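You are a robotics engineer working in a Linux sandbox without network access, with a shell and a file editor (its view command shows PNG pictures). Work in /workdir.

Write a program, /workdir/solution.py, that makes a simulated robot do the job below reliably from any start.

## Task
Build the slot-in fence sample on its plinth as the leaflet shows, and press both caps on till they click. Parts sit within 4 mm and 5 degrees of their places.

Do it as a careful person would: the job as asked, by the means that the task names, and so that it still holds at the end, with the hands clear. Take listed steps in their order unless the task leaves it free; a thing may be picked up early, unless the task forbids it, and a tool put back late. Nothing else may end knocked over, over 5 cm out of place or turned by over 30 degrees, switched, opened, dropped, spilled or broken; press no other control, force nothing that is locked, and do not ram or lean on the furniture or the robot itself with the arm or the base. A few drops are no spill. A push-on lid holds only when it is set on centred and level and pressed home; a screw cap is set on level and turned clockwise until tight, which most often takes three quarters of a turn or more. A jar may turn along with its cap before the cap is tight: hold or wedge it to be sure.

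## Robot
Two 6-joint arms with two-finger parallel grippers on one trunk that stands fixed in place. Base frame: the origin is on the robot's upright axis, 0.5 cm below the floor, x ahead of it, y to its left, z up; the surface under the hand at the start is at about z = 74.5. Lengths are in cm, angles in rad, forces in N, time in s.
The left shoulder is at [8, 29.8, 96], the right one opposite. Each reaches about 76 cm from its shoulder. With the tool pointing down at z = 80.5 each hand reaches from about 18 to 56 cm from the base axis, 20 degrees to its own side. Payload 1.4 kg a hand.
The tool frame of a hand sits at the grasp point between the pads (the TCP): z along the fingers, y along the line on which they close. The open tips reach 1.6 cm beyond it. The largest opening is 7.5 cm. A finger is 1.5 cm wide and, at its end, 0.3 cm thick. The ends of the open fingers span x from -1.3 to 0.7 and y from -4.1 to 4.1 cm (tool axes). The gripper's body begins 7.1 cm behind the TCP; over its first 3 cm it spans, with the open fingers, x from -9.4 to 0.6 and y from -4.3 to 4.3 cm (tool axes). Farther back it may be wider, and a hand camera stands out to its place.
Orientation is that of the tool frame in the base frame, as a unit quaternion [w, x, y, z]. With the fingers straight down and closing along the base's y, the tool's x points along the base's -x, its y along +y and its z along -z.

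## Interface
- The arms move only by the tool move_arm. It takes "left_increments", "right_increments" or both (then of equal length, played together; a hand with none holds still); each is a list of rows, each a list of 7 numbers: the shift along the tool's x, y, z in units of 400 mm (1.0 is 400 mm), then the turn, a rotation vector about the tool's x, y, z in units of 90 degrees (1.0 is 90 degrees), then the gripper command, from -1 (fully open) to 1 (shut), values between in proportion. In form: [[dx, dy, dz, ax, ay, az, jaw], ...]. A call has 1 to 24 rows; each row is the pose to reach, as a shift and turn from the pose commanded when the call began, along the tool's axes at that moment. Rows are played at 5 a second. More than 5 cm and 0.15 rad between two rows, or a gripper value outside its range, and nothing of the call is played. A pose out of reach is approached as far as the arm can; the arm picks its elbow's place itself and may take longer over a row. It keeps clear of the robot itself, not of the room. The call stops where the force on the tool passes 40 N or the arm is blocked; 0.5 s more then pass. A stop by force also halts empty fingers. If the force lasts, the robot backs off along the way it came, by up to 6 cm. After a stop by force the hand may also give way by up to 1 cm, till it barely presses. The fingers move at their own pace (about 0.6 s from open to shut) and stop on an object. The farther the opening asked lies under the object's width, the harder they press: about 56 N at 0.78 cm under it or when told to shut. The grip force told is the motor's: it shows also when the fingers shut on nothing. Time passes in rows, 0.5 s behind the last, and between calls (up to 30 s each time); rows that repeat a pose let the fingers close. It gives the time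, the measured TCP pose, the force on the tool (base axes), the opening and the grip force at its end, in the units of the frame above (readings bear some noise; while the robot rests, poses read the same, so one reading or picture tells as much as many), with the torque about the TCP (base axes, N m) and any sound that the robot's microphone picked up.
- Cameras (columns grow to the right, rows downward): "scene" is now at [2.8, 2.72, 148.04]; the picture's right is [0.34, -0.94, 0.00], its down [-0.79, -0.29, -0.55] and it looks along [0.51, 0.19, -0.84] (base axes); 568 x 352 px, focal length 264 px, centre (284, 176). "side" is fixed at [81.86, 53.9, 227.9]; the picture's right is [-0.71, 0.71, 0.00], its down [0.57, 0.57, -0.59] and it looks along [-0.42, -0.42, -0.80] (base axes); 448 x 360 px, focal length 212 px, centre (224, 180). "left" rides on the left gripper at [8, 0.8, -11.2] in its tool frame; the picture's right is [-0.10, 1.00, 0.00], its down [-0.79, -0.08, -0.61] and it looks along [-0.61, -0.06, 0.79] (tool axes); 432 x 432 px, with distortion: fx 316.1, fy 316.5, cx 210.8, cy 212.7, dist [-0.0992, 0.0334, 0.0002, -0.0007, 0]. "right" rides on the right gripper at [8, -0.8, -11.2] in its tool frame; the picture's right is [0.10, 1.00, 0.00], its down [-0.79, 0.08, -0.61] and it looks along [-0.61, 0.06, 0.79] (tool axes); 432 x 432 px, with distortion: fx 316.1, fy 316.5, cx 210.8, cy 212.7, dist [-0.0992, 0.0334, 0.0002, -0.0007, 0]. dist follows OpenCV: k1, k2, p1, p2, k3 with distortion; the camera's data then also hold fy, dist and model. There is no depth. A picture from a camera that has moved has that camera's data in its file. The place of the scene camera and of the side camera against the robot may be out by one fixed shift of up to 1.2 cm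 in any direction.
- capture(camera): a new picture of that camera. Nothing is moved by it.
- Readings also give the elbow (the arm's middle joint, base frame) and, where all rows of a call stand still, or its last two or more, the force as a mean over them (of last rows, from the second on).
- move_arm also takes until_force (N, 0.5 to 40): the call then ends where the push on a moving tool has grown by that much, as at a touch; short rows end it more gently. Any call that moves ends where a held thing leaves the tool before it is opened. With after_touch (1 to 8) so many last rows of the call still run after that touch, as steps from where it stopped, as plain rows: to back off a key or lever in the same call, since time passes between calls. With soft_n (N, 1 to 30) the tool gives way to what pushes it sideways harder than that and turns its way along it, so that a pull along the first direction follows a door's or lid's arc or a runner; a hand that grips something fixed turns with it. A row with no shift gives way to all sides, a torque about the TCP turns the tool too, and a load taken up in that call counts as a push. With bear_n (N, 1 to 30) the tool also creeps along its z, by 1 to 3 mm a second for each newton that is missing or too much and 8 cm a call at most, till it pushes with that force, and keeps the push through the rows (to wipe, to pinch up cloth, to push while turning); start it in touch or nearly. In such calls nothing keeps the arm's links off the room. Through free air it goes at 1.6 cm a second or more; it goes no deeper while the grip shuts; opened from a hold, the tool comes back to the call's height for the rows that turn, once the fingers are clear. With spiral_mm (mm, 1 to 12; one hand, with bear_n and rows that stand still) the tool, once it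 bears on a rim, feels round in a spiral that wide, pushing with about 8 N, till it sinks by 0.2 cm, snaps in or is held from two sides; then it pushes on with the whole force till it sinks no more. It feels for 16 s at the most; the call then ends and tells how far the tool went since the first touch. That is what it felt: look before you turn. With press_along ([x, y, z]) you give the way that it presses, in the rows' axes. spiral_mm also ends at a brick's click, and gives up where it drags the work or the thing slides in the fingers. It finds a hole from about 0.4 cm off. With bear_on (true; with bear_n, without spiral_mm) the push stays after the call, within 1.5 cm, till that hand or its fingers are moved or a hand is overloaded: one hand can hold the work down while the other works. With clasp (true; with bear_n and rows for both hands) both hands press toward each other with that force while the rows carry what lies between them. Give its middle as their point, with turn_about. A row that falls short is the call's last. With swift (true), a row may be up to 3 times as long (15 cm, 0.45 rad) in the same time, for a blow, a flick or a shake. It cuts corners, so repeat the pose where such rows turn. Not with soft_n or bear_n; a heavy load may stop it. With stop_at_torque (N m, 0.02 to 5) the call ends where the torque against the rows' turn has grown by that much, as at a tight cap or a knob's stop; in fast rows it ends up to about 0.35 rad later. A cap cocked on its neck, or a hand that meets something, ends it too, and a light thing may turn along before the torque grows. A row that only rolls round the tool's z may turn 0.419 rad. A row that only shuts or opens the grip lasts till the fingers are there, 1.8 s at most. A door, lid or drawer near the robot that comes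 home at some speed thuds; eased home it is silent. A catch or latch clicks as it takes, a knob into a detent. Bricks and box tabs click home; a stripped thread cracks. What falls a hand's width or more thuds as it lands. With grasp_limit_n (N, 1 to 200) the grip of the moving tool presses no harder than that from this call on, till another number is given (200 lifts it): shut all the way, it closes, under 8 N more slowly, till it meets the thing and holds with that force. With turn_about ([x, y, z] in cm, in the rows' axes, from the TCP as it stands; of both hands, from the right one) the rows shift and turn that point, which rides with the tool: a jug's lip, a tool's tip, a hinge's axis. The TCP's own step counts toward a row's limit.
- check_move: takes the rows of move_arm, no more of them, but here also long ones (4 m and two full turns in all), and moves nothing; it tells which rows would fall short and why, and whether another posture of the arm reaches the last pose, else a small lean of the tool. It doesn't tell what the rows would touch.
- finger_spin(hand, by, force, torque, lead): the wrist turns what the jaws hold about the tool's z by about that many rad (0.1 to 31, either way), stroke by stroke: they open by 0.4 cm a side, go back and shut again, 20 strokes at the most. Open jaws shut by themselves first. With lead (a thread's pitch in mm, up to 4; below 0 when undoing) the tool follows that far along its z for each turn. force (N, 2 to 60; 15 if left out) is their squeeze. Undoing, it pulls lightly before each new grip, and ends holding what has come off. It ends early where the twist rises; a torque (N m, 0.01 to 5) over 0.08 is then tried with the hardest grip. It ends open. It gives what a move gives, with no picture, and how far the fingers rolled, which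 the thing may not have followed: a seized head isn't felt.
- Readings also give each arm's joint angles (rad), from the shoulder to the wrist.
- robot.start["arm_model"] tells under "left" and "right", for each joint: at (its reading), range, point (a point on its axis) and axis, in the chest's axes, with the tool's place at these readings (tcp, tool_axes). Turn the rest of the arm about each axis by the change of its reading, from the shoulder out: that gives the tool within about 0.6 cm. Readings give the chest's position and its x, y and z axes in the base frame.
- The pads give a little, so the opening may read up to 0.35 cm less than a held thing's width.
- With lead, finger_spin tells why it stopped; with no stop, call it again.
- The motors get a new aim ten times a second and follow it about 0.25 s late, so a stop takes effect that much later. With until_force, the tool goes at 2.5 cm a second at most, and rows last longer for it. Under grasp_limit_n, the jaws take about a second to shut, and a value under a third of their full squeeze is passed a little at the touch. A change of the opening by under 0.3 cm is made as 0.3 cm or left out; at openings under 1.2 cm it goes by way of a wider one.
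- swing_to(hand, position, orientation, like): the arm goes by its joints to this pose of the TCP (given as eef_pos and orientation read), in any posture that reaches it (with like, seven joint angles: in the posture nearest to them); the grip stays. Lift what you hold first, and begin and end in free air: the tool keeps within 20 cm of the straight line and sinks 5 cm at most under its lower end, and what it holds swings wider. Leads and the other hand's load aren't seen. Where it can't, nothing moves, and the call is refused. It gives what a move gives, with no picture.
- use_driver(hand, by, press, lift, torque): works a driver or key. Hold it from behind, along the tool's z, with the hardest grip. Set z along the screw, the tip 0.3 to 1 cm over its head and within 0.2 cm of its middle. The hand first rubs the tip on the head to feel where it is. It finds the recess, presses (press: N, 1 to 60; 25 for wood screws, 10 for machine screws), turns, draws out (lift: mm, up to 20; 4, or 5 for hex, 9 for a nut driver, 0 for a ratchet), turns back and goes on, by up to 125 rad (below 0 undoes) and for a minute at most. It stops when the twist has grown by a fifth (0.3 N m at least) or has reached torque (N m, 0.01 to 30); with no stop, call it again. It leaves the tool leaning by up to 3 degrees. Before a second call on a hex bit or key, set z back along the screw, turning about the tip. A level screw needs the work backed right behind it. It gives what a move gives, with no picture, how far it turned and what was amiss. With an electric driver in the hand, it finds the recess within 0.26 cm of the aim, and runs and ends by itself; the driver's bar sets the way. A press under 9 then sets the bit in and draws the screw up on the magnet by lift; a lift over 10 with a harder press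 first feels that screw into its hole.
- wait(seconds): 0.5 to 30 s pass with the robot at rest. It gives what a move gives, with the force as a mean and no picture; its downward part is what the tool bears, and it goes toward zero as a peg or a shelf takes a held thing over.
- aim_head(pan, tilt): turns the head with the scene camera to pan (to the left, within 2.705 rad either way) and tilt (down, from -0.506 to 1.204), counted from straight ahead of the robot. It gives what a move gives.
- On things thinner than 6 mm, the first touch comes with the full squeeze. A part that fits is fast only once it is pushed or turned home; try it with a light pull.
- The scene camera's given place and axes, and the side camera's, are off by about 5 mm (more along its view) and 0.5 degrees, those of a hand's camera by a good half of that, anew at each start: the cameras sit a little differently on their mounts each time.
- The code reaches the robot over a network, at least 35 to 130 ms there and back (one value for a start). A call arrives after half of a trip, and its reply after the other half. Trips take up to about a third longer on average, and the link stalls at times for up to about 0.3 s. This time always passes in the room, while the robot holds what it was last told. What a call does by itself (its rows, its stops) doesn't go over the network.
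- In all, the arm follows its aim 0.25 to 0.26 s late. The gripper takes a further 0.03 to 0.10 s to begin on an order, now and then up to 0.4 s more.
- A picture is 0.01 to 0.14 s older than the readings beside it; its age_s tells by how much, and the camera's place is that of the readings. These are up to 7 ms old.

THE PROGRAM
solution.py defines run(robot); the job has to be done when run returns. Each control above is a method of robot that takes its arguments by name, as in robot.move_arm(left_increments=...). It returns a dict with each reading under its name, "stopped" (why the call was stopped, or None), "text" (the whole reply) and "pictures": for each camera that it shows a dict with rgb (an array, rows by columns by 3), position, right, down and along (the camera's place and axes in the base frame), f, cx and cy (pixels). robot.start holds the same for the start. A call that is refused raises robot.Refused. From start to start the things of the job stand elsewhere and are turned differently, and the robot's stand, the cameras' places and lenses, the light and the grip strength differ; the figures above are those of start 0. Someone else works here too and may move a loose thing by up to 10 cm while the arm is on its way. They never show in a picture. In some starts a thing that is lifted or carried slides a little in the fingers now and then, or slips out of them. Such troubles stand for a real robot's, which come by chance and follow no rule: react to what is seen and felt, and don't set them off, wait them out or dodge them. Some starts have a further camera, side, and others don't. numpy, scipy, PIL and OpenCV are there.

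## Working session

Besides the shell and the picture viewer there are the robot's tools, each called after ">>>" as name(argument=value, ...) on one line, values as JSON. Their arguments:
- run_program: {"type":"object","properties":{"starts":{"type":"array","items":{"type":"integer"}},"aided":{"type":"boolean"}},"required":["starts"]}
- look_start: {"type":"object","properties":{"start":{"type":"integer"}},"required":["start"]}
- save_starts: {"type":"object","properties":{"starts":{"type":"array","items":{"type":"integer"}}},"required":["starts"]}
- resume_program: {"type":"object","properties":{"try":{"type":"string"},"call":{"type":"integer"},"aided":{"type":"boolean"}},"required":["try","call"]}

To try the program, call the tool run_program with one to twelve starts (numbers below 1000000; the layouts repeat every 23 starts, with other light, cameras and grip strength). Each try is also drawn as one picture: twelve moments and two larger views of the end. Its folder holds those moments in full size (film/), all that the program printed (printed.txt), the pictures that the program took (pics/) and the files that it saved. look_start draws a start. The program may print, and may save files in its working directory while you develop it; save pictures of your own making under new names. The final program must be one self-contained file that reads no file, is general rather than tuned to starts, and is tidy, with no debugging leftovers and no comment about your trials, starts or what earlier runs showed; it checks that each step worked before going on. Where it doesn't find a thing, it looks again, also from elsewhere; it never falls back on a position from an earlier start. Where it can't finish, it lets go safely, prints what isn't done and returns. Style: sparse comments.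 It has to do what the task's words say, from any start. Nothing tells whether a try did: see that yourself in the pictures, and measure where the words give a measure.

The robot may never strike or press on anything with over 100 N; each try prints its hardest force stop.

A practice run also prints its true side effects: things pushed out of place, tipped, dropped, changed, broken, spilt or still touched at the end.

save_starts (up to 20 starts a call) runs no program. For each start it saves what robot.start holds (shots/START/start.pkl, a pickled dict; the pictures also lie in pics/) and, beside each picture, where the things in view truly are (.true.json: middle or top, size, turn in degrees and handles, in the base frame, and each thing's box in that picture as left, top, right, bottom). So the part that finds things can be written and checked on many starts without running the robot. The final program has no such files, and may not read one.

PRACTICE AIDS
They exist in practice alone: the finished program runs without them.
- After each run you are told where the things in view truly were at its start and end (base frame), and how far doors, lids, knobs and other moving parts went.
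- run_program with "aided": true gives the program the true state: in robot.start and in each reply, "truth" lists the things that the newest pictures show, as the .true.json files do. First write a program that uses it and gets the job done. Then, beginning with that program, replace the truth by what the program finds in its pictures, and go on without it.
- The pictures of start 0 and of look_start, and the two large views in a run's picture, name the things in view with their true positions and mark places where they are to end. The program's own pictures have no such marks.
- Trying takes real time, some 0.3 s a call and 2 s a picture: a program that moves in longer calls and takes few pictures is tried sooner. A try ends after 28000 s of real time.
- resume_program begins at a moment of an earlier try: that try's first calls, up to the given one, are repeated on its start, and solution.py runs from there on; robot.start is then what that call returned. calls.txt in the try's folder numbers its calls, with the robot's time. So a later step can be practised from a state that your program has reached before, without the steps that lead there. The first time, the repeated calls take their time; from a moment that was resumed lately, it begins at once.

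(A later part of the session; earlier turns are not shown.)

```bash
cd /workdir && wc -l src/*.py && cat src/a_geo.py src/b_world.py
```

```text
   198 src/a_geo.py
   229 src/b_world.py
   344 src/c_sight.py
   255 src/d_motion.py
   255 src/e_skill.py
   130 src/f_find.py
   275 src/g_job.py
    14 src/x3.py
    73 src/x4.py
    41 src/x5.py
     8 src/x6.py
    12 src/x7.py
    13 src/x8.py
     7 src/x9.py
    83 src/z_dev.py
  1937 total
"""Builds the slot-in fence sample: posts, rail, slats, rail, caps."""
import contextlib
import copy
import functools
import itertools

import cv2
import numpy as np
from scipy.spatial import ConvexHull
from scipy.spatial.transform import Rotation

# ---------------------------------------------------------------- geometry

X, Y, UP = np.eye(3)
QUARTER = np.pi / 2
deg = np.radians
norm = np.linalg.norm
inv = np.linalg.inv


def unit(v):
    return np.asarray(v, float) / (norm(v, axis=-1, keepdims=True) + 1e-12)


def rot(v):
    return Rotation.from_rotvec(v).as_matrix()


def rotvec(R):
    return Rotation.from_matrix(R).as_rotvec()


def turn(axis, angle):
    R = np.zeros(np.shape(angle) + (3, 3))
    i, j = (axis + 1) % 3, (axis + 2) % 3
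    R[..., axis, axis] = 1
    R[..., i, i] = R[..., j, j] = np.cos(angle)
    R[..., j, i] = np.sin(angle)
    R[..., i, j] = -R[..., j, i]
    return R


def wrap(a, period=2 * np.pi):
    return (a + period / 2) % period - period / 2


def pose(p=(0, 0, 0), R=np.eye(3)):
    T = np.zeros(np.broadcast_shapes(np.shape(p)[:-1], np.shape(R)[:-2]) + (4, 4))
    T[..., :3, :3], T[..., :3, 3], T[..., 3, 3] = R, p, 1
    return T


def apply(T, points):
    out = np.atleast_2d(points) @ np.swapaxes(T[..., :3, :3], -1, -2) + T[..., None, :3, 3]
    return out if np.ndim(points) > 1 else out[..., 0, :]


def shifted(T, d):
    return pose(T[..., :3, 3] + d, T[..., :3, :3])


def twist(v):
    return pose(v[..., :3], rot(v[..., 3:]))


def gap(A, B):
    D = inv(A) @ B
    return norm(D[..., :3, 3], axis=-1), np.arccos(np.clip((np.trace(D, 0, -1, -2) - 2) / 2, -1, 1))


def between(A, B, n):
    k, D = np.linspace(0, 1, n + 1)[1:, None], inv(A) @ B
    return A @ pose(k * D[:3, 3], rot(k * rotvec(D[:3, :3])))


def heading(v):
    return np.arctan2(v[..., 1], v[..., 0])


def tool_axes(toward, lean=0., roll=0.):
    """Fingers down, leaning by `lean` toward a heading, then rolled about themselves."""
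    return turn(2, toward) @ turn(1, -lean) @ np.diag([-1., 1., -1.]) @ turn(2, roll)


def grid(*axes):
    return np.array(list(itertools.product(*axes)), float)


def box_distance(points, T, half):
    d = np.abs((points - T[:3, 3]) @ T[:3, :3]) - half
    return norm(np.maximum(d, 0), axis=-1) + np.minimum(d.max(-1), 0)


def ball_distance(centres, others, radii):
    return (norm(centres[..., None, :] - others[..., None, :, :], axis=-1) - radii).min(-1)


def faces(corners):
    planes = ConvexHull(corners).equations
    return planes[np.unique(np.round(planes, 5), axis=0, return_index=True)[1]]


def crossed(eye, points, solids, shrink=0.):
    """Which lines from the eye to the points pass through one of the convex solids."""
    out = np.zeros(len(points), bool)
    for planes in solids:
        a = points @ planes[:, :3].T + planes[:, 3] + shrink
        b = eye @ planes[:, :3].T + planes[:, 3] + shrink - a
        t = -a / np.where(b == 0, 1e-12, b)
        out |= np.where(b < 0, t, 0).max(1).clip(0) < np.where(b >= 0, t, 1).min(1).clip(max=1)
    return out


# ---------------------------------------------------------------- the arms' build

SIDE = {'left': 1, 'right': -1}
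OTHER = {'left': 'right', 'right': 'left'}
LIMITS = np.array([[-1.9, 1.9], [-.7, 2.059], [.035, 3.054], [-1.535, 1.535], [.25, 2.89], [-2.059, 2.059]])
UPPER, FORE, FORE_BEND, LINK = 26.4, np.hypot(24.5, 6.), np.arctan2(6., 24.5), 7.4
WRIST_TO_TCP = np.array([4.4, 0., 16.63])
FULL_OPEN, TIP, FINGER_BALLS = 7.5, 1.6, 22
MASSES = [(1, (0, 0, 13), 1.2), (2, (-5, 0, 13), .9), (3, (-4, 0, 5), .45), (4, (0, 0, 0), .4), (6, (-3, 0, -11), .9)]
LINK_BALLS = [(1, np.array([(0, 0, z, 4.2) for z in (8, 14, 20)])),
              (2, np.array([(0, 0, 0, 5.5), (-5, 0, 1, 4.5)] + [(-6, 0, z, 3.6) for z in (6, 11, 16, 20)])),
              (3, np.array([(0, 0, 0, 3.8), (-6.5, 0, LINK, 3.6), (-3, 0, 3.5, 3.)]))]
MAST, BEAM = (pose([-3.8, 0, 120]), np.array([3., 3., 32.])), (pose([5, 0, 86]), np.array([12.3, 42.3, 2.3]))


def shoulder(hand):
    return np.array([6., 30. * SIDE[hand], 96.])


def frames(hand, q):
    """The frames of the six joints and of the tool, for one posture or many."""
    q, s = np.asarray(q, float), SIDE[hand]
    steps = [(2, -s * q[..., 0], [2., 0, 0]), (1, q[..., 1], [0, 0, UPPER]), (1, q[..., 2], [-6., 0, 24.5]),
             (1, q[..., 3], [0, 0, LINK]), (0, s * (QUARTER - q[..., 4]), [0., 0, 0]), (2, -s * q[..., 5], WRIST_TO_TCP)]
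    R, p, out = np.eye(3), shoulder(hand), []
    for axis, angle, link in steps:
        R = R @ turn(axis, angle)
        out.append(pose(p, R))
        p = p + R @ link
    return out + [pose(p, R)]


def tool_at(hand, q):
    return frames(hand, q)[-1]


def solve(hand, T):
    """Elbow-up joint angles for tool poses, and the room left in rad (below 0: out of reach)."""
    s, R = SIDE[hand], T[..., :3, :3]
    w = T[..., :3, 3] - R @ WRIST_TO_TCP - shoulder(hand)
    toward = heading(w)
    R = turn(2, -toward) @ R
    pitch = np.arctan2(R[..., 0, 2], R[..., 2, 2]) % (2 * np.pi)
    tilt = np.arcsin(np.clip(-R[..., 1, 2], -1, 1))
    R = turn(0, -tilt) @ turn(1, -pitch) @ R
    r, h = np.hypot(w[..., 0], w[..., 1]) - 2. - LINK * np.sin(pitch), w[..., 2] - LINK * np.cos(pitch)
    c = (r * r + h * h - UPPER ** 2 - FORE ** 2) / (2 * UPPER * FORE)
    bend = np.arccos(np.clip(c, -1, 1))
    q2 = np.arctan2(r, h) - np.arctan2(FORE * np.sin(bend), UPPER + FORE * np.cos(bend))
    q3 = bend + FORE_BEND
    q = np.stack([-s * toward, q2, q3, pitch - q2 - q3, QUARTER - s * tilt, -s * heading(R[..., 0])], -1)
    return q, np.minimum(np.minimum(q - LIMITS[:, 0], LIMITS[:, 1] - q).min(-1), .96 - c)


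def torques(hand, q, loads):
    """The joint torques (N m) from loads, each given as (frame, point in it, force in base axes)."""
    F, s = np.array(frames(hand, q)), SIDE[hand]
    axes = F[np.arange(6), :3, (2, 1, 1, 1, 0, 2)] * np.array([-s, 1, 1, 1, -s, -s])[:, None]
    return sum((axes * np.cross(apply(F[k], point) - F[:6, :3, 3], force)).sum(1) * (np.arange(6) <= k) / 100
               for k, point, force in loads)


def weight_torques(hand, q):
    return torques(hand, q, [(k, centre, -9.81 * mass * UP) for k, centre, mass in MASSES])


def hand_balls(hand, width):
    """Balls (x, y, z, radius) that fill the hand, in the tool frame."""
    finger = [(-.3, .15, 1.3, .3), (.3, .15, 1.3, .3), (-1.2, .3, 0, .4), (.3, .3, 0, .4), (0, .5, -1.8, .55),
              (-2.2, .5, -1.8, .55), (-.2, .8, -3.6, .8), (-3.6, .8, -3.6, .8), (-.4, 1., -5.6, 1.),
              (-3.4, 1., -5.6, 1.), (-6.4, 1., -5.8, 1.)]
    balls = [(x, s * (width / 2 + y), z, r) for x, y, z, r in finger for s in (1, -1)]
    balls += [(x, y, -8.2, 1.3) for x in (-8.3, -5.7, -3.1, -.5) for y in (-3.3, 0, 3.3)]
    balls += [(-4.4, 0, z, 3.2) for z in (-11.5, -15, -18.5)]
    side = .8 * SIDE[hand]
    return np.array(balls + [(8.8, side, -12.3, 2.2), (5.2, side, -13, 1.2), (2.8, side, -13, 1.2), (.4, side, -13, 1.2)])


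def arm_balls(hand, q, in_hand):
    """Centres (..., n, 3) and radii of the hand's balls followed by the links' balls."""
    F = frames(hand, q)
    groups = [(6, in_hand)] + LINK_BALLS
    return np.concatenate([apply(F[k], b[:, :3]) for k, b in groups], -2), np.concatenate([b[:, 3] for _, b in groups])


# ---------------------------------------------------------------- the parts, at nominal size

SOCKET_X, SOCKET_TOP, SOCKET_FLOOR = 11., 5.5, 2.7
POST_HALF, POST_LENGTH, FOOT, GROOVE_HALF, WEB_HALF = 2., 22.7, 3.1, 1., .87
BAR_LENGTH, BAR_THICK, SLAT_HEIGHT = 19.9, 1.8, 3.
CAP_HALF, CAP_HEIGHT, SKIRT, CAP_DEPTH = 2.34, 2.2, 1.2, .78
BEVEL = .055
POST_TOP = SOCKET_FLOOR + POST_LENGTH
STACK = ['rail', 'larch', 'larch', 'larch', 'teal', 'larch', 'rail']


def span(half, middle=0.):
    return middle - half, middle + half


def ring(x, y, z):
    c = [(x[0], y[0], z), (x[1], y[0], z), (x[1], y[1], z), (x[0], y[1], z)]
    return [(c[i - 1], c[i]) for i in range(4)]


def uprights(x, y, z):
    return [((a, b, z[0]), (a, b, z[1])) for a in x for b in y]


def wires(x, y, z):
    return ring(x, y, z[0]) + ring(x, y, z[1]) + uprights(x, y, z)


class Shape:
    """Convex solids, and edges: the `tinted` ones bound faces of the part's own colour."""

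    def __init__(self, solids, tinted, plain=()):
        self.solids = [faces(corners) for corners in solids]
        self.edges = np.array(list(tinted) + list(plain), float)
        self.tinted = np.arange(len(self.edges)) < len(tinted)
        self.half, corners = np.ptp(np.concatenate(solids), axis=0) / 2, self.edges[:12].reshape(-1, 3)
        self.block = np.array([corners.max(0) + corners.min(0), np.ptp(corners, axis=0)]) / 2
        slender = self.half.max() > 4 * np.median(self.half)
        self.ends = (abs(unit(self.edges[:, 1] - self.edges[:, 0]))[:, self.half.argmax()] < .5) & slender


def plinth_shape():
    board = span(17.05), span(6.02), (.49, 2.26)
    solids, plain = [grid(*board)], ring(span(5.5), (-5.1, -3.1), 2.28)
    for x in (-SOCKET_X, SOCKET_X):
        plate, socket = (span(4.02, x), span(4.02), (2.26, 2.68)), (span(2.45, x), span(2.45), (2.68, SOCKET_TOP))
        solids += [grid(*plate), grid(*socket[:2], (2.68, SOCKET_TOP - .1))]
        plain += ring(*plate[:2], 2.68) + uprights(*socket) + ring(*socket[:2], SOCKET_TOP)
    return Shape(solids, wires(*board), plain)


def post_shape():
    w, low, top = span(POST_HALF - BEVEL), BEVEL - POST_LENGTH / 2, POST_LENGTH / 2 - BEVEL
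    foot, z = (w, w, (low, low + FOOT - BEVEL)), (low + FOOT - BEVEL, top)
    flanges = [(w, (GROOVE_HALF, w[1]), z), (w, (w[0], -GROOVE_HALF), z)]
    solids = [grid(*b) for b in flanges + [foot, (span(WEB_HALF), span(GROOVE_HALF), z)]]
    tinted = ring(w, w, z[0]) + uprights(w, w, z) + [e for f in flanges for e in ring(*f[:2], top)]
    return Shape(solids, tinted, uprights(*foot) + ring(w, w, low))


def bar_shape(height):
    box = span(BAR_LENGTH / 2 - BEVEL / 2), span(BAR_THICK / 2 - BEVEL), span(height / 2 - BEVEL)
    return Shape([grid(*box)], wires(*box))


def cap_shape():
    w, low = span(CAP_HALF), -CAP_HEIGHT / 2
    skirt, apex = (w, w, (low, low + SKIRT)), (0, 0, -low)
    return Shape([np.vstack([grid(*skirt), apex])], wires(*skirt) + [(c, apex) for c in grid(w, w, [low + SKIRT])])


def finger_corners(width, side):
    corners = [(.6, 0, TIP), (-.3, 0, TIP), (.6, .3, TIP), (-.3, .3, TIP), (.7, 0, -5.9), (-5.6, 0, -5.9), (.7, 2.5, -5.9),
               (-5.6, 2.5, -5.9)]
    return (np.array(corners) + [0, width / 2, 0]) * [1, side, 1]


SHAPES = {'plinth': plinth_shape(), 'post': post_shape(), 'rail': bar_shape(BAR_THICK), 'larch': bar_shape(SLAT_HEIGHT),
          'teal': bar_shape(SLAT_HEIGHT), 'cap': cap_shape()}
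RAIL_FACE = span(BAR_LENGTH / 2), span(BAR_THICK / 2 - BEVEL)
RAIL_TOP = Shape([grid(*RAIL_FACE, span(.01, BAR_THICK / 2 - BEVEL))], ring(*RAIL_FACE, BAR_THICK / 2 - BEVEL))
CORNERS, BOX_EDGES = grid(*[span(1)] * 3), np.array(wires(*[span(1)] * 3))
PLINTH_BOXES = [((0, 0, 1.35), (17.1, 6.1, 1.35))] + [((x, 0, 4), (2.5, 2.5, 1.5)) for x in (-SOCKET_X, SOCKET_X)]
HAND_SOLIDS = [faces(grid(*b)) for b in [((-9.8, 1.6), span(5.), (-10, -6)), (span(3.6, -4.4), span(3.6), (-21, -10))]]
CAMERA_SOLID = faces(grid((0, 11), span(2.8), (-15, -10)))
LINK_SOLIDS = [(1, faces(grid(span(4.5), span(4.5), (0, 31)))), (2, faces(grid((-10, 3), span(4.5), (-4, 27)))),
               (3, faces(grid((-10, 4), span(4), (-4, 11))))]
ON_EDGE = [np.eye(3), turn(0, QUARTER)]
STANCES = {'plinth': [np.eye(3)], 'rail': [np.eye(3)], 'larch': ON_EDGE, 'teal': ON_EDGE, 'cap': [np.eye(3)],
           'post': [np.eye(3), turn(1, QUARTER), turn(1, -QUARTER)]}


def rest_height(kind, R):
    return 0. if kind == 'plinth' else -(SHAPES[kind].edges @ R[2]).min()


def lookalikes(kind, R):
    if kind == 'post':
        return [turn(2, a) @ R for a in ((0, .5, -.5) if R[2, 2] > .5 else (0, np.pi))]
    return [turn(2, heading(R[:, 0])) @ stance for stance in STANCES[kind]]


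# ---------------------------------------------------------------- what is believed about the world

JOINT_ERRORS = {'offset': deg([1.5, 1.5, 1.5, 3, 3, 3]), 'gain': [.01, .02, .01, .008, .008, .004],
                'sag': [1e-6, .002, .002, .007, .008, .008], 'sine': [.004] * 6, 'cosine': [.004] * 6,
                'backlash': [.001] * 6, 'slop': [.0015, .0015, .002, .003, .003, .003]}
USUAL_BACKLASH = np.array([-.0025, -.001, 0, 0, -.0005, -.002])
USUAL_POSTURE = np.array([.4, .5, 1.5, .4, QUARTER, 0])


class Thing:
    def __init__(self, kind, slot):
        self.kind, self.slot, self.shape = kind, slot, SHAPES[kind]
        self.on, self.at, self.scaled = None, np.eye(4), np.zeros(3)
        self.found_by, self.failures, self.failures_when_taken = None, 0, 0


class World:
    """One Gaussian belief over the arms' and cameras' errors, the parts' size, the table and every part's pose."""

    def __init__(self, table):
        self.x, self.P = np.zeros(0), np.zeros((0, 0))
        self.slots = {'size': self.extend([.05], 1.), 'table': self.extend([.9], table),
                      'scene': self.extend([.8, .8, .8, .01, .01, .01])}
        for hand in SIDE:
            self.slots[hand, 'camera'] = self.extend([.25, .25, .45, .005, .005, .005])
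            for name, sigma in JOINT_ERRORS.items():
                self.slots[hand, name] = self.extend(sigma, USUAL_BACKLASH if name == 'backlash' else 0.)
        self.things = [Thing(kind, self.extend([1e-4] * 6)) for kind in ['plinth', 'post', 'post', *STACK, 'cap', 'cap']]
        self.plinth, self.prior = self.things[0], (self.x, self.P)
        self.q, self.way, self.opening, self.mount = {}, {hand: np.zeros(6) for hand in SIDE}, {}, {}
        self.forget()

    def forget(self):
        self.x, self.P, self.fixtures = self.prior[0].copy(), self.prior[1].copy(), [MAST, BEAM]
        for thing in self.things:
            thing.on = None

    def extend(self, sigma, value=0.):
        n = len(self.x)
        self.x, self.P = np.r_[self.x, value + np.zeros(len(sigma))], np.pad(self.P, (0, len(sigma)))
        self.doubt(slice(n, None), sigma)
        return slice(n, len(self.x))

    def doubt(self, slot, sigma):
        self.P[slot, slot] += np.diag(np.square(sigma)) if np.ndim(sigma) == 1 else sigma

    def get(self, name, x=None):
        return (self.x if x is None else x)[..., self.slots[name]]

    @property
    def size(self):
        return self.get('size')[0]

    @property
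    def table(self):
        return self.get('table')[0]

    def moved(self, hand, q):
        """Takes new joint readings; the unexplained part of the arm's error fades with the way travelled."""
        step = q - self.q.get(hand, q)
        self.q[hand] = q
        self.way[hand] = np.clip(self.way[hand] + step / .002, -1, 1)
        slot, keep = self.slots[hand, 'slop'], np.exp(-norm(step) / 1.5 - .1 * (abs(step) > .001))
        self.x[slot] *= keep
        self.P[slot] *= keep[:, None]
        self.P[:, slot] *= keep
        self.doubt(slot, np.sqrt(1 - keep ** 2) * JOINT_ERRORS['slop'])

    def joint_error(self, hand, q, x=None):
        factors = 1, q - USUAL_POSTURE, weight_torques(hand, q), np.sin(2 * q), np.cos(2 * q), self.way[hand], 1
        return sum(self.get((hand, name), x) * f for name, f in zip(JOINT_ERRORS, factors))

    def posture(self, hand, x=None):
        return self.q[hand] + self.joint_error(hand, self.q[hand], x)

    def frame(self, name, x=None):
        if name in SIDE:
            return tool_at(name, self.posture(name, x))
        return pose(self.get('table', x) * UP) if name == 'table' else self.place(self.plinth, x)

    def local(self, thing, x=None):
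        d, at = (self.x if x is None else x)[..., thing.slot], thing.at
        return pose(at[:3, 3] + d[..., :3] + self.get('size', x) * thing.scaled, rot(d[..., 3:]) @ at[:3, :3])

    def place(self, thing, x=None):
        return self.frame(thing.on, x) @ self.local(thing, x)

    def reach(self, hand, T):
        """As solve, with the room that is left to the true joints and to their commands alike."""
        q, room = solve(hand, T)
        commanded = q - self.get((hand, 'offset'))
        spare = np.minimum(commanded - LIMITS[:, 0], LIMITS[:, 1] - commanded).min(-1)
        return q, np.minimum(room, np.minimum(spare, .96 - np.cos(commanded[..., 2] - FORE_BEND)))

    def spread(self, measure):
        """The standard deviations of what a function of the state gives."""
        L = np.linalg.cholesky(self.P + 1e-14 * np.eye(len(self.x)))
        return norm(measure(self.x + 1e-3 * L.T) - measure(self.x), axis=0) / 1e-3

    def loosen(self, thing, sigma, lengthwise=0.):
        """Allows for the part having moved by this much, and along its length by more."""
        along = np.r_[self.local(thing)[:3, thing.shape.half.argmax()], 0, 0, 0] * lengthwise * thing.shape.ends.any()
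        self.doubt(thing.slot, np.diag(np.square(sigma)) + np.outer(along, along))

    def put(self, thing, on, at, sigma, scaled=(0, 0, 0)):
        """Starts a part's pose afresh: `at` in the frame `on`, plus an offset that scales with the parts."""
        thing.on, thing.at, thing.scaled = on, at, np.array(scaled, float)
        self.x[thing.slot] = self.P[thing.slot] = self.P[:, thing.slot] = 0
        self.doubt(thing.slot, sigma)

    def put_on_table(self, thing, T, spread, swing):
        self.put(thing, 'table', pose(T[:3, 3] * [1, 1, 0], T[:3, :3]), [spread, spread, .01, .001, .001, swing],
                 rest_height(thing.kind, T[:3, :3]) * UP)

    def known(self, kind=None):
        return [t for t in self.things if t.on and (t.on != 'plinth' or self.plinth.on) and kind in (None, t.kind)]

    def held(self, hand):
        return next((t for t in self.things if t.on == hand), None)

    def boxes(self, thing):
        T, s = self.place(thing), self.size
        if thing is not self.plinth:
            return [(T, thing.shape.half * s)]
        return [(T @ pose(s * np.array(middle)), s * np.array(half)) for middle, half in PLINTH_BOXES]
```

```bash
cd /workdir && cat src/c_sight.py
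```

```text
# ---------------------------------------------------------------- seeing

EDGE_NOISE, EDGE_BIAS, MODEL_ERROR = .45, .3, .025
BINS = 12


def ramp(v, low, high):
    return np.clip((v - low) / (high - low), 0, 1).astype(np.float32)


def sample(image, u):
    u = np.float32(u).reshape(len(u), -1, 2)
    return cv2.remap(image, u[..., 0], u[..., 1], cv2.INTER_LINEAR, borderMode=cv2.BORDER_REPLICATE)


class View:
    """A picture, with the means to fit the parts' edges to it and so to correct the world."""

    def __init__(self, world, camera, picture, scale=1.):
        self.world, self.camera, self.picture = world, camera, picture
        self.rng, self.agreed, self.found = np.random.default_rng(0), [], []
        axes = np.c_[picture['right'], picture['down'], picture['along']]
        self.given = pose(picture['position'], Rotation.from_matrix(axes).as_matrix())
        self.f = scale * np.array([picture['f'], picture.get('fy', picture['f'])])
        self.centre, self.dist = scale * np.array([picture['cx'], picture['cy']]) - .5, picture.get('dist', (0, 0))
        self.rgb = cv2.resize(np.float32(picture['rgb']), None, fx=scale, fy=scale, interpolation=cv2.INTER_AREA)
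        self.extent = np.array(self.rgb.shape[1::-1])
        upper = self.rgb[:self.extent[1] * 2 // 3].reshape(-1, 3)
        light = upper.sum(1)
        white = np.median(upper[(light >= np.percentile(light, 55)) & (light <= np.percentile(light, 95))], 0)
        self.rgb *= 160 / np.maximum(white, 20)
        r, g, b = np.log(cv2.GaussianBlur(self.rgb, (0, 0), .7) + 12).transpose(2, 0, 1)
        level = np.exp((r + g + b) / 3) - 12
        orange = ramp((r - b) * np.sqrt(level / 120 + .1), .18, .36) * ramp(r - g, .04, .12)
        teal = ramp(g - r, .12, .3)
        dark, grey = ramp(level, 130, 75), ramp(np.maximum(abs(r - b), abs(r - g)), .35, .2)
        self.like = {'larch': orange, 'cap': orange, 'teal': teal, 'post': dark * grey, 'rail': grey * ramp(level, 35, 60),
                     'plinth': .4 * dark + .6 * ramp(level, 100, 60) * ramp(r - g, .04, .12)}
        self.blueness = b - (r + g) / 2

    def sheen(self):
        """This view with only the bluish sheen left in it that sets a lying rail's top apart from the table."""
        view, near = copy.copy(self), self.f[0] * (1. if self.camera in SIDE else .3)
        tint = cv2.GaussianBlur(128 + 700 * self.blueness, (0, 0), near / 400).clip(0, 255)
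        tint = (tint - cv2.medianBlur(np.uint8(tint), int(near / 2.5) | 1)).clip(-10, 60)
        view.rgb, view.like = np.dstack([40 + tint] * 3), {'rail': ramp(tint, 4, 22) * self.like['rail']}
        vars(view).pop('slopes', None)
        return view

    def eye(self, x=None):
        w = self.world
        if self.camera in SIDE:
            return w.frame(self.camera, x) @ w.mount[self.camera] @ twist(w.get((self.camera, 'camera'), x))
        d = w.get('scene', x)
        return shifted(self.given @ twist(d * [0, 0, 0, 1, 1, 1]), d[..., :3])

    def seen_as(self, thing, x=None):
        """Takes the part's nominal shape into the camera's frame."""
        scale = self.world.get('size', x)
        return inv(self.eye(x)) @ self.world.place(thing, x) @ pose(R=scale[..., None] * np.eye(3))

    def pixels(self, D, points):
        p = apply(D, points)
        xy = p[..., :2] / np.maximum(p[..., 2:], 1)
        r = (xy ** 2).sum(-1, keepdims=True).clip(max=1.5)
        return xy * (1 + self.dist[0] * r + self.dist[1] * r * r) * self.f + self.centre

    def screens(self, thing):
        """What may hide a part: (camera frame to its frame, its solids)."""
        w, eye = self.world, self.eye()
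        out = [(inv(self.seen_as(t)), t.shape.solids) for t in w.known() if t is not thing]
        out.append((inv(BEAM[0]) @ eye, [faces(CORNERS * BEAM[1])]))
        return out + [(inv(T) @ eye, solids) for hand in SIDE for T, solids in arm_solids(w, hand, hand != self.camera)]

    def marks(self, thing, D, screens, edges=True, most=40):
        """Points along the part's visible edges: edge index, place, pixel, normal (outward), whether on the outline."""
        E, solids, Di = thing.shape.edges, thing.shape.solids, inv(D)
        lengths = norm(self.pixels(D, E[:, 0]) - self.pixels(D, E[:, 1]), axis=1)
        counts = (lengths * edges / np.where(thing.shape.ends, 3, 5)).astype(int).clip(0, most)
        e = np.repeat(np.arange(len(E)), counts)
        t = (np.arange(len(e)) - np.repeat(np.cumsum(counts) - counts, counts) + .5) / counts[e]
        points = E[e, 0] + t[:, None] * (E[e, 1] - E[e, 0])
        u, p = self.pixels(D, points), apply(D, points)
        ok = (u > 4).all(1) & (u < self.extent - 5).all(1) & (p[:, 2] > 4)
        ok[ok] = ~crossed(Di[:3, 3], points[ok], solids, .04)
        for T, others in screens:
            ok[ok] = ~crossed(T[:3, 3], apply(T, p[ok]), others, .04)
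        e, points, u, p = e[ok], points[ok], u[ok], p[ok]
        n = unit(self.pixels(D, points + .01 * unit(E[e, 1] - E[e, 0])) - u)[:, ::-1] * [-1, 1]
        beside = np.c_[n, 0 * e] * p[:, 2:] * 1.2 / self.f[0]
        plus, minus = (crossed(Di[:3, 3], apply(Di, 3 * (p + s * beside)), solids) for s in (1, -1))
        return e, points, u, np.where((plus & ~minus)[:, None], -n, n), plus != minus

    def snap(self, thing, e, u, n, outline, reach):
        """The offset along each normal to the likeliest edge in the picture, and whether there is one."""
        d = np.arange(-int(reach.max()) - 3, int(reach.max()) + 4)
        line, along = u[:, None] + d[:, None] * n[:, None], n[:, None, ::-1] * [-1, 1]
        colour = sum(sample(self.rgb, line + k * along) for k in (-1.5, 0, 1.5)) / 3
        g = norm(colour[:, 2:] - colour[:, :-2], axis=-1)
        before, peak, after = g[:, :-2], g[:, 1:-1], g[:, 2:]
        strength = peak / (colour[:, 2:-2].mean(-1) + 25)
        like = sample(self.like[thing.kind], line)
        inner, outer = like[:, :-4], like[:, 4:]
        fits = np.where(outline[:, None], inner * (1 - .6 * outer), np.maximum(inner, outer))
        fits = np.where(thing.shape.tinted[e, None], fits, 1)
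        score = strength / (strength + .3) * (.1 + fits) * np.exp(-(d[2:-2] / reach[:, None]) ** 2)
        score *= (peak > before) & (peak >= after) & (strength > .12) & (fits > .15) & (abs(d[2:-2]) <= reach[:, None] + .5)
        best = np.arange(len(u)), score.argmax(1)
        fine = .5 * (before - after) / np.minimum(before - 2 * peak + after, -1e-6)
        return (d[2:-2] + fine)[best], score[best] > 0

    def slopes(self):
        """For each direction, how plainly an edge runs across it at each pixel."""
        log = np.log(cv2.GaussianBlur(self.rgb, (0, 0), .8) + 20)
        gx, gy = cv2.Sobel(log, -1, 1, 0) / 8, cv2.Sobel(log, -1, 0, 1) / 8
        across = [norm(gx * np.cos(a) + gy * np.sin(a), axis=-1) for a in np.arange(BINS) * np.pi / BINS]
        clean = [np.float32(across[k] - 1.5 * across[k - BINS // 2]).clip(0) for k in range(BINS)]
        return np.array([cv2.GaussianBlur(m / (m + .04), (0, 0), 1.) for m in clean])

    def evidence(self, thing, e, u, n, outline, radius):
        """How well the picture bears out these marks, for every shift of them up to a radius."""
        def around(image, at):
            return cv2.getRectSubPix(image, (2 * radius + 1,) * 2, tuple(np.round(at)))

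        like, total = self.like[thing.kind], 0
        for tinted, at, normal, rim in zip(thing.shape.tinted[e], u, n, outline):
            edge = around(self.slopes[int(round(heading(normal) * BINS / np.pi)) % BINS], at)
            if tinted and rim:
                inner = around(like, at - 2 * normal)
                edge = edge * (.3 + .7 * inner) + .5 * (inner - around(like, at + 3 * normal))
            total = total + edge
        return total / max(len(u), 1)

    def coarse(self, thing, L, marks):
        """Tries poses drawn from the belief, each at every shift; gives the state (in units of L) that matches best."""
        x0 = self.world.x
        e, points, u0, n, outline = (part[::len(part) // 70 + 1] for part in marks)
        J = (self.pixels(self.seen_as(thing, x0 + 1e-3 * L.T), points) - u0) / 1e-3
        mean = J.mean(1)
        C = mean.T @ mean + np.eye(2)
        radius = int(min(3.5 * np.sqrt(C.diagonal().max()) + 2, 90))
        shifts = np.stack(np.meshgrid(*[np.arange(-radius, radius + 1)] * 2), -1)
        prior = .004 * ((shifts @ inv(C)) * shifts).sum(-1)
        best, z = -np.inf, np.zeros(len(x0))
        warp = np.sqrt(((J - mean[:, None]) ** 2).sum(0).mean())
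        for spread in (1., .5, .25):
            for trial in z + spread * self.rng.normal(size=(int(np.clip(8 * warp, 2, 40)), len(z))) * (warp > .5):
                u = self.pixels(self.seen_as(thing, x0 + L @ (trial - mean @ inv(C) @ mean.T @ trial)), points)
                score = self.evidence(thing, e, u, n, outline, radius) - prior
                if score.max() > best:
                    best, z, goal = score.max(), trial, np.round(u) + shifts.reshape(-1, 2)[score.argmax()]
        A, z = J.reshape(len(x0), -1).T / np.sqrt(len(e) / 4), np.zeros(len(x0))
        for _ in range(4):
            miss = (goal - self.pixels(self.seen_as(thing, x0 + L @ z), points)).ravel() / np.sqrt(len(e) / 4)
            z = z + np.linalg.solve(np.eye(len(z)) + A.T @ A, A.T @ miss - z)
        return z

    def fit(self, thing, need=.5, least=14, aligned=False):
        """Fits one part. True: found, and the world is corrected. False: not where it was thought. None: not in view."""
        screens, ways = self.screens(thing), [(self, thing)]
        if (thing.kind, thing.on) == ('rail', 'table'):
            ways.insert(0, (self.sheen, copy.copy(thing)))
            ways[0][1].shape = RAIL_TOP
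        for view, model in ways:
            self.agreed.clear()
            found = view.match(model, ~model.shape.ends, screens, need, least, aligned)
            if found:
                view.match(model, model.shape.ends, screens, .5, 6, aligned)
                self.found.append(thing)
                break
        return found

    def identify(self, thing, T):
        """Fits a part where a search has found it, in all the ways of lying there that look alike, and keeps the best."""
        w, eye, best = self.world, self.eye()[:3, 3], 0
        start = chosen = w.x, w.P, dict(vars(thing))
        for R in lookalikes(thing.kind, T[:3, :3]):
            w.x, w.P = start[0].copy(), start[1].copy()
            along = (w.table + rest_height(thing.kind, R) * w.size - eye[2]) / (T[2, 3] - eye[2])
            w.put_on_table(thing, pose(eye + along * (T[:3, 3] - eye), R), 2., .3 if thing.kind in ('post', 'cap') else .05)
            found = self.fit(thing, .8 if thing is w.plinth else .5, 10, aligned=thing.kind in STACK)
            if found and np.mean(self.agreed) + .05 * R[2, 2] > best:
                best, chosen = np.mean(self.agreed) + .05 * R[2, 2], (w.x, w.P, dict(vars(thing), found_by=self.camera))
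        w.x, w.P = chosen[:2]
        vars(thing).update(chosen[2])
        if best and thing.kind == 'post' and self.grooves(thing) < 0:
            thing.at = thing.at @ pose(R=turn(2, QUARTER))
        return best > 0

    def grooves(self, post):
        """Above 0 if the post's grooved sides show a stripe and its flat sides none, below 0 if it is the other way."""
        total, level = 0., np.log(self.rgb.mean(-1) + 12)
        for k in range(4):
            D = self.seen_as(post) @ pose(R=turn(2, k * QUARTER))
            for x, z, normal in [(1.45, POST_LENGTH / 2, UP)] * 2 + [(POST_HALF, z, X) for z in (-3, 3, 9)]:
                a, b, c = sample(level, self.pixels(D, grid([x], (-1.45, 0, 1.45), [z])))[:, 0]
                facing = unit(inv(D)[:3, 3] - [x, 0, z]) @ normal > .25
                total += (-1) ** k * facing * (abs(a - c) < .25) * (min(abs(b - a), abs(b - c), .4) - .12)
        self.groove = total  # DEV
        return total

    def match(self, thing, edges, screens, need, least, aligned):
        w = self.world
        marks = e, points, u, n, _ = self.marks(thing, self.seen_as(thing), screens, edges)
        if len(e) < least:
            return None
        L = np.linalg.cholesky(w.P + 1e-14 * np.eye(len(w.x)))
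        moves = ((self.pixels(self.seen_as(thing, w.x + 1e-3 * L.T), points) - u) * n).sum(-1) / 1e-3
        sigma = (1. if self.camera in SIDE else .5) if aligned else norm(moves, axis=0).max()
        z = self.coarse(thing, L, marks) if sigma > 2.5 else np.zeros(len(w.x))
        for reach in np.minimum((7, 4, 2.5, 2), 2 + 3 * sigma):
            D = self.seen_as(thing, w.x + L @ z)
            e, points, u, n, outline = self.marks(thing, D, screens, edges)
            if len(e) < least:
                return False
            offset, found = self.snap(thing, e, u, n, outline, np.full(len(e), reach))
            J = ((self.pixels(self.seen_as(thing, w.x + L @ z + 1e-3 * L.T), points) - u) * n).sum(-1).T / 1e-3
            goal, member = offset + J @ z, e == np.unique(e)[:, None]
            bias = EDGE_BIAS ** 2 + (MODEL_ERROR * self.f[0] / np.median(apply(D, points)[:, 2])) ** 2
            for _ in range(4):
                weight = found / (1 + ((goal - J @ z) / (.3 * reach)) ** 2) ** (1 if reach > 3 else 2) / EDGE_NOISE ** 2
                both = np.c_[J, goal]
                sums = (member * weight) @ both
                H = (both.T * weight) @ both - (sums.T / (member @ weight + 1 / bias)) @ sums
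                information = np.eye(len(z)) + H[:-1, :-1]
                z = np.linalg.solve(information, H[:-1, -1])
        agree = found & (abs(goal - J @ z) < .6 + 2 * np.sqrt(bias))
        self.agreed += list(agree)
        telling = outline if outline.sum() >= least / 2 else np.ones(len(e), bool)
        self.last = dict(u=u, n=n, offset=goal - J @ z, agree=agree, found=found, e=e, z=z @ z, sigma=sigma, support=agree[telling].mean())  # DEV
        if agree[telling].mean() < need or z @ z > 30:
            return False
        w.x, w.P = w.x + L @ z, L @ np.linalg.solve(information, L.T)
        return True


def arm_solids(world, hand, whole=True):
    F = frames(hand, world.posture(hand))
    solids = HAND_SOLIDS + [faces(finger_corners(world.opening[hand], side)) for side in (1, -1)]
    if not whole:
        return [(F[6], solids)]
    return [(F[6], solids + [CAMERA_SOLID])] + [(F[k], [planes]) for k, planes in LINK_SOLIDS]


# ---------------------------------------------------------------- searching

# The leaflet's print, on a sheet 40 wide: each patch's middle, half size and darkness.
PRINT = np.array([(9.7, 4.7, 8.7, 3, 1), (-9.5, 5.3, 3.2, 3, 1), (-14.5, 21.2, 4.2, 1.4, 1), (-9, 27.8, 10, 1, .4)]
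                 + [(x, z, 2.8, 2.8, .5) for x, z in grid((-14.5, -4.9, 4.9, 14.5), (21.5, 13))[1:]])


class Search:
    """Looks for things whose place is not known, in what the known ones leave free of a picture."""

    def __init__(self, view):
        view = View(view.world, view.camera, view.picture, .5) if view.camera in SIDE else view
        self.view, self.world = view, view.world
        xy = (np.stack(np.meshgrid(*[np.arange(0, n, 2) for n in view.extent]), -1) + .5 - view.centre) / view.f
        xy *= 1 - view.dist[0] * (xy ** 2).sum(-1, keepdims=True)
        self.rays, self.shape = 300 * np.c_[xy.reshape(-1, 2), np.ones(xy.size // 2)], xy.shape[:2]
        self.taken = np.pad(np.zeros(view.extent[::-1] - 2, bool), 1, constant_values=True)
        for screen in view.screens(None):
            self.cover(*screen)

    def cover(self, T, solids):
        hidden = crossed(T[:3, 3], apply(T, self.rays), solids, -.2).reshape(self.shape)
        self.taken |= cv2.resize(np.uint8(hidden), tuple(self.view.extent)) > 0

    def index(self, u):
        u = np.rint(u).astype(int).clip(0, self.view.extent - 1)
        return u[..., 1], u[..., 0]

    def outlines(self, kind, T):
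        """How well the picture bears out the part's rough outline at each of these poses."""
        view, shape = (self.view.sheen, RAIL_TOP) if kind == 'rail' else (self.view, SHAPES[kind])
        like, (middle, half) = view.like[kind], shape.block * self.world.size
        D = inv(view.eye()) @ T @ pose(middle)
        rim = (BOX_EDGES.mean(1) * inv(D)[:, None, :3, 3] > half).sum(-1) == 1
        k = np.nonzero(rim)[0]
        a, b = (view.pixels(D, BOX_EDGES[:, end] * half)[rim] for end in (0, 1))
        n = unit(b - a)[:, ::-1] * [-1, 1]
        n *= np.sign(((a - view.pixels(D, np.zeros(3))[k]) * n).sum(1, keepdims=True))
        u = a[:, None] + np.array([.1, .3, .5, .7, .9, -.12, 1.12])[:, None] * (b - a)[:, None]
        at, within, beyond = (self.index(u + d * n[:, None]) for d in (0, -1.8, 2.2))
        edge = view.slopes[(np.rint(heading(n) * BINS / np.pi).astype(int)[:, None] % BINS, *at)]
        contrast = (like[within] - like[beyond]).clip(-.3, 1)
        score = np.where(self.taken[beyond], .4 * edge * like[within], edge * (.15 + .5 * contrast) + .45 * contrast)
        score = np.where(self.taken[within], .15, score)
        score, weight = score[:, :5].mean(1) - .4 * score[:, 5:].mean(1).clip(0), np.sqrt(norm(b - a, axis=1))
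        core = self.index(view.pixels(D, np.linspace(-.8, .8, 7)[:, None] * half.clip(max=8) * (half == half.max())))
        filled = (like[core] * ~self.taken[core]).mean(1)
        return np.bincount(k, weight * score, len(T)) / (np.bincount(k, weight, len(T)) + 1e-9) * np.sqrt(filled)

    def candidates(self, kind, centre, reach):
        """The likeliest poses of a kind of part on the table round a place, best first, but the outlying ones last."""
        view, w, half, poses = self.view, self.world, SHAPES[kind].half, []
        xs, ys = np.arange(-reach, reach, .8) + centre[:2, None]
        likely = (view.sheen if kind == 'rail' else view).like[kind] > .4
        for R in STANCES[kind]:
            places = grid(xs[abs(xs - 50) < 40], ys, [w.table + rest_height(kind, R) * w.size])
            at = self.index(view.pixels(inv(view.eye()), places))
            yaws = np.arange(-np.pi, 0, 1.1 / (abs(R[:2]) @ half).max())
            poses.append(pose(places[likely[at] & ~self.taken[at], None], turn(2, yaws) @ R).reshape(-1, 4, 4))

        def rank(T):
            scores = np.concatenate([self.outlines(kind, some) for some in np.array_split(T, len(T) // 5000 + 1)])
            return scores * (.3 + .7 * ramp(norm(T[:, :2, 3] - centre[:2], axis=1), 50, 41)) * (.92 + .08 * T[:, 2, 2])

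        poses = np.concatenate(poses)
        for _ in range(9):
            scores = rank(poses)
            if scores.max(initial=0) < .1:
                return
            best, poses = poses[np.argsort(-scores)[:60]], poses[scores > .1]
            for spread in (.6, .35, .2):
                d = spread * view.rng.normal(size=(30, len(best), 3)) * (np.arange(30) > 0)[:, None, None]
                swing = d[..., 2] / (abs(best[:, :2, :3]) @ half).max(1)
                tried = pose(best[:, :3, 3] + d * [1, 1, 0], turn(2, swing) @ best[:, :3, :3])
                scores = rank(tried.reshape(-1, 4, 4)).reshape(30, -1)
                best = tried[scores.argmax(0), np.arange(len(best))]
            T = best[scores.max(0).argmax()]
            self.score = self.outlines(kind, T[None])[0]  # DEV
            if self.outlines(kind, T[None]) > .25:
                yield T
            poses = poses[box_distance(poses[:, :3, 3], T, half / 3) > 1]

    def leaflet(self):
        """The box that the leaflet and its prop take up, found behind the plinth by the pattern of its print."""
        view, w, xz = self.view, self.world, grid(np.arange(-19.5, 20, 1.5), np.arange(.8, 30, 1.5))
        ink = ramp(PRINT[:, 2:4] - abs(xz[:, None] - PRINT[:, :2]), -.8, .8).prod(-1) @ PRINT[:, 4]
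        level = np.log(view.rgb.mean(-1) + 60)
        dark = cv2.GaussianBlur(cv2.morphologyEx(level, cv2.MORPH_CLOSE, np.ones((25, 25))) - level, (0, 0), 2)

        def foot(p):
            return w.place(w.plinth) @ pose(p[..., :3] * [1, 1, 0], turn(2, p[..., 2]) @ turn(0, -.61))

        best = np.array([[0, 14, 0, 1.04]] * 40)
        for spread in (1, .5, .3, .2, .1, .05):
            p = (best + spread * view.rng.normal(size=(100, 40, 4)) * [6, 5, .25, .05]).reshape(-1, 4)
            seen = dark[self.index(view.pixels(inv(view.eye()) @ foot(p), p[:, 3, None, None] * np.insert(xz, 1, 0, 1)))]
            best = p[np.argsort(-unit(seen - seen.mean(1, keepdims=True)) @ ink)[:40]]
        return foot(best[0]) @ pose([0, 5, 15 * best[0, 3]]), np.array([20.4, 5.2, 15.5]) * best[0, 3]
```

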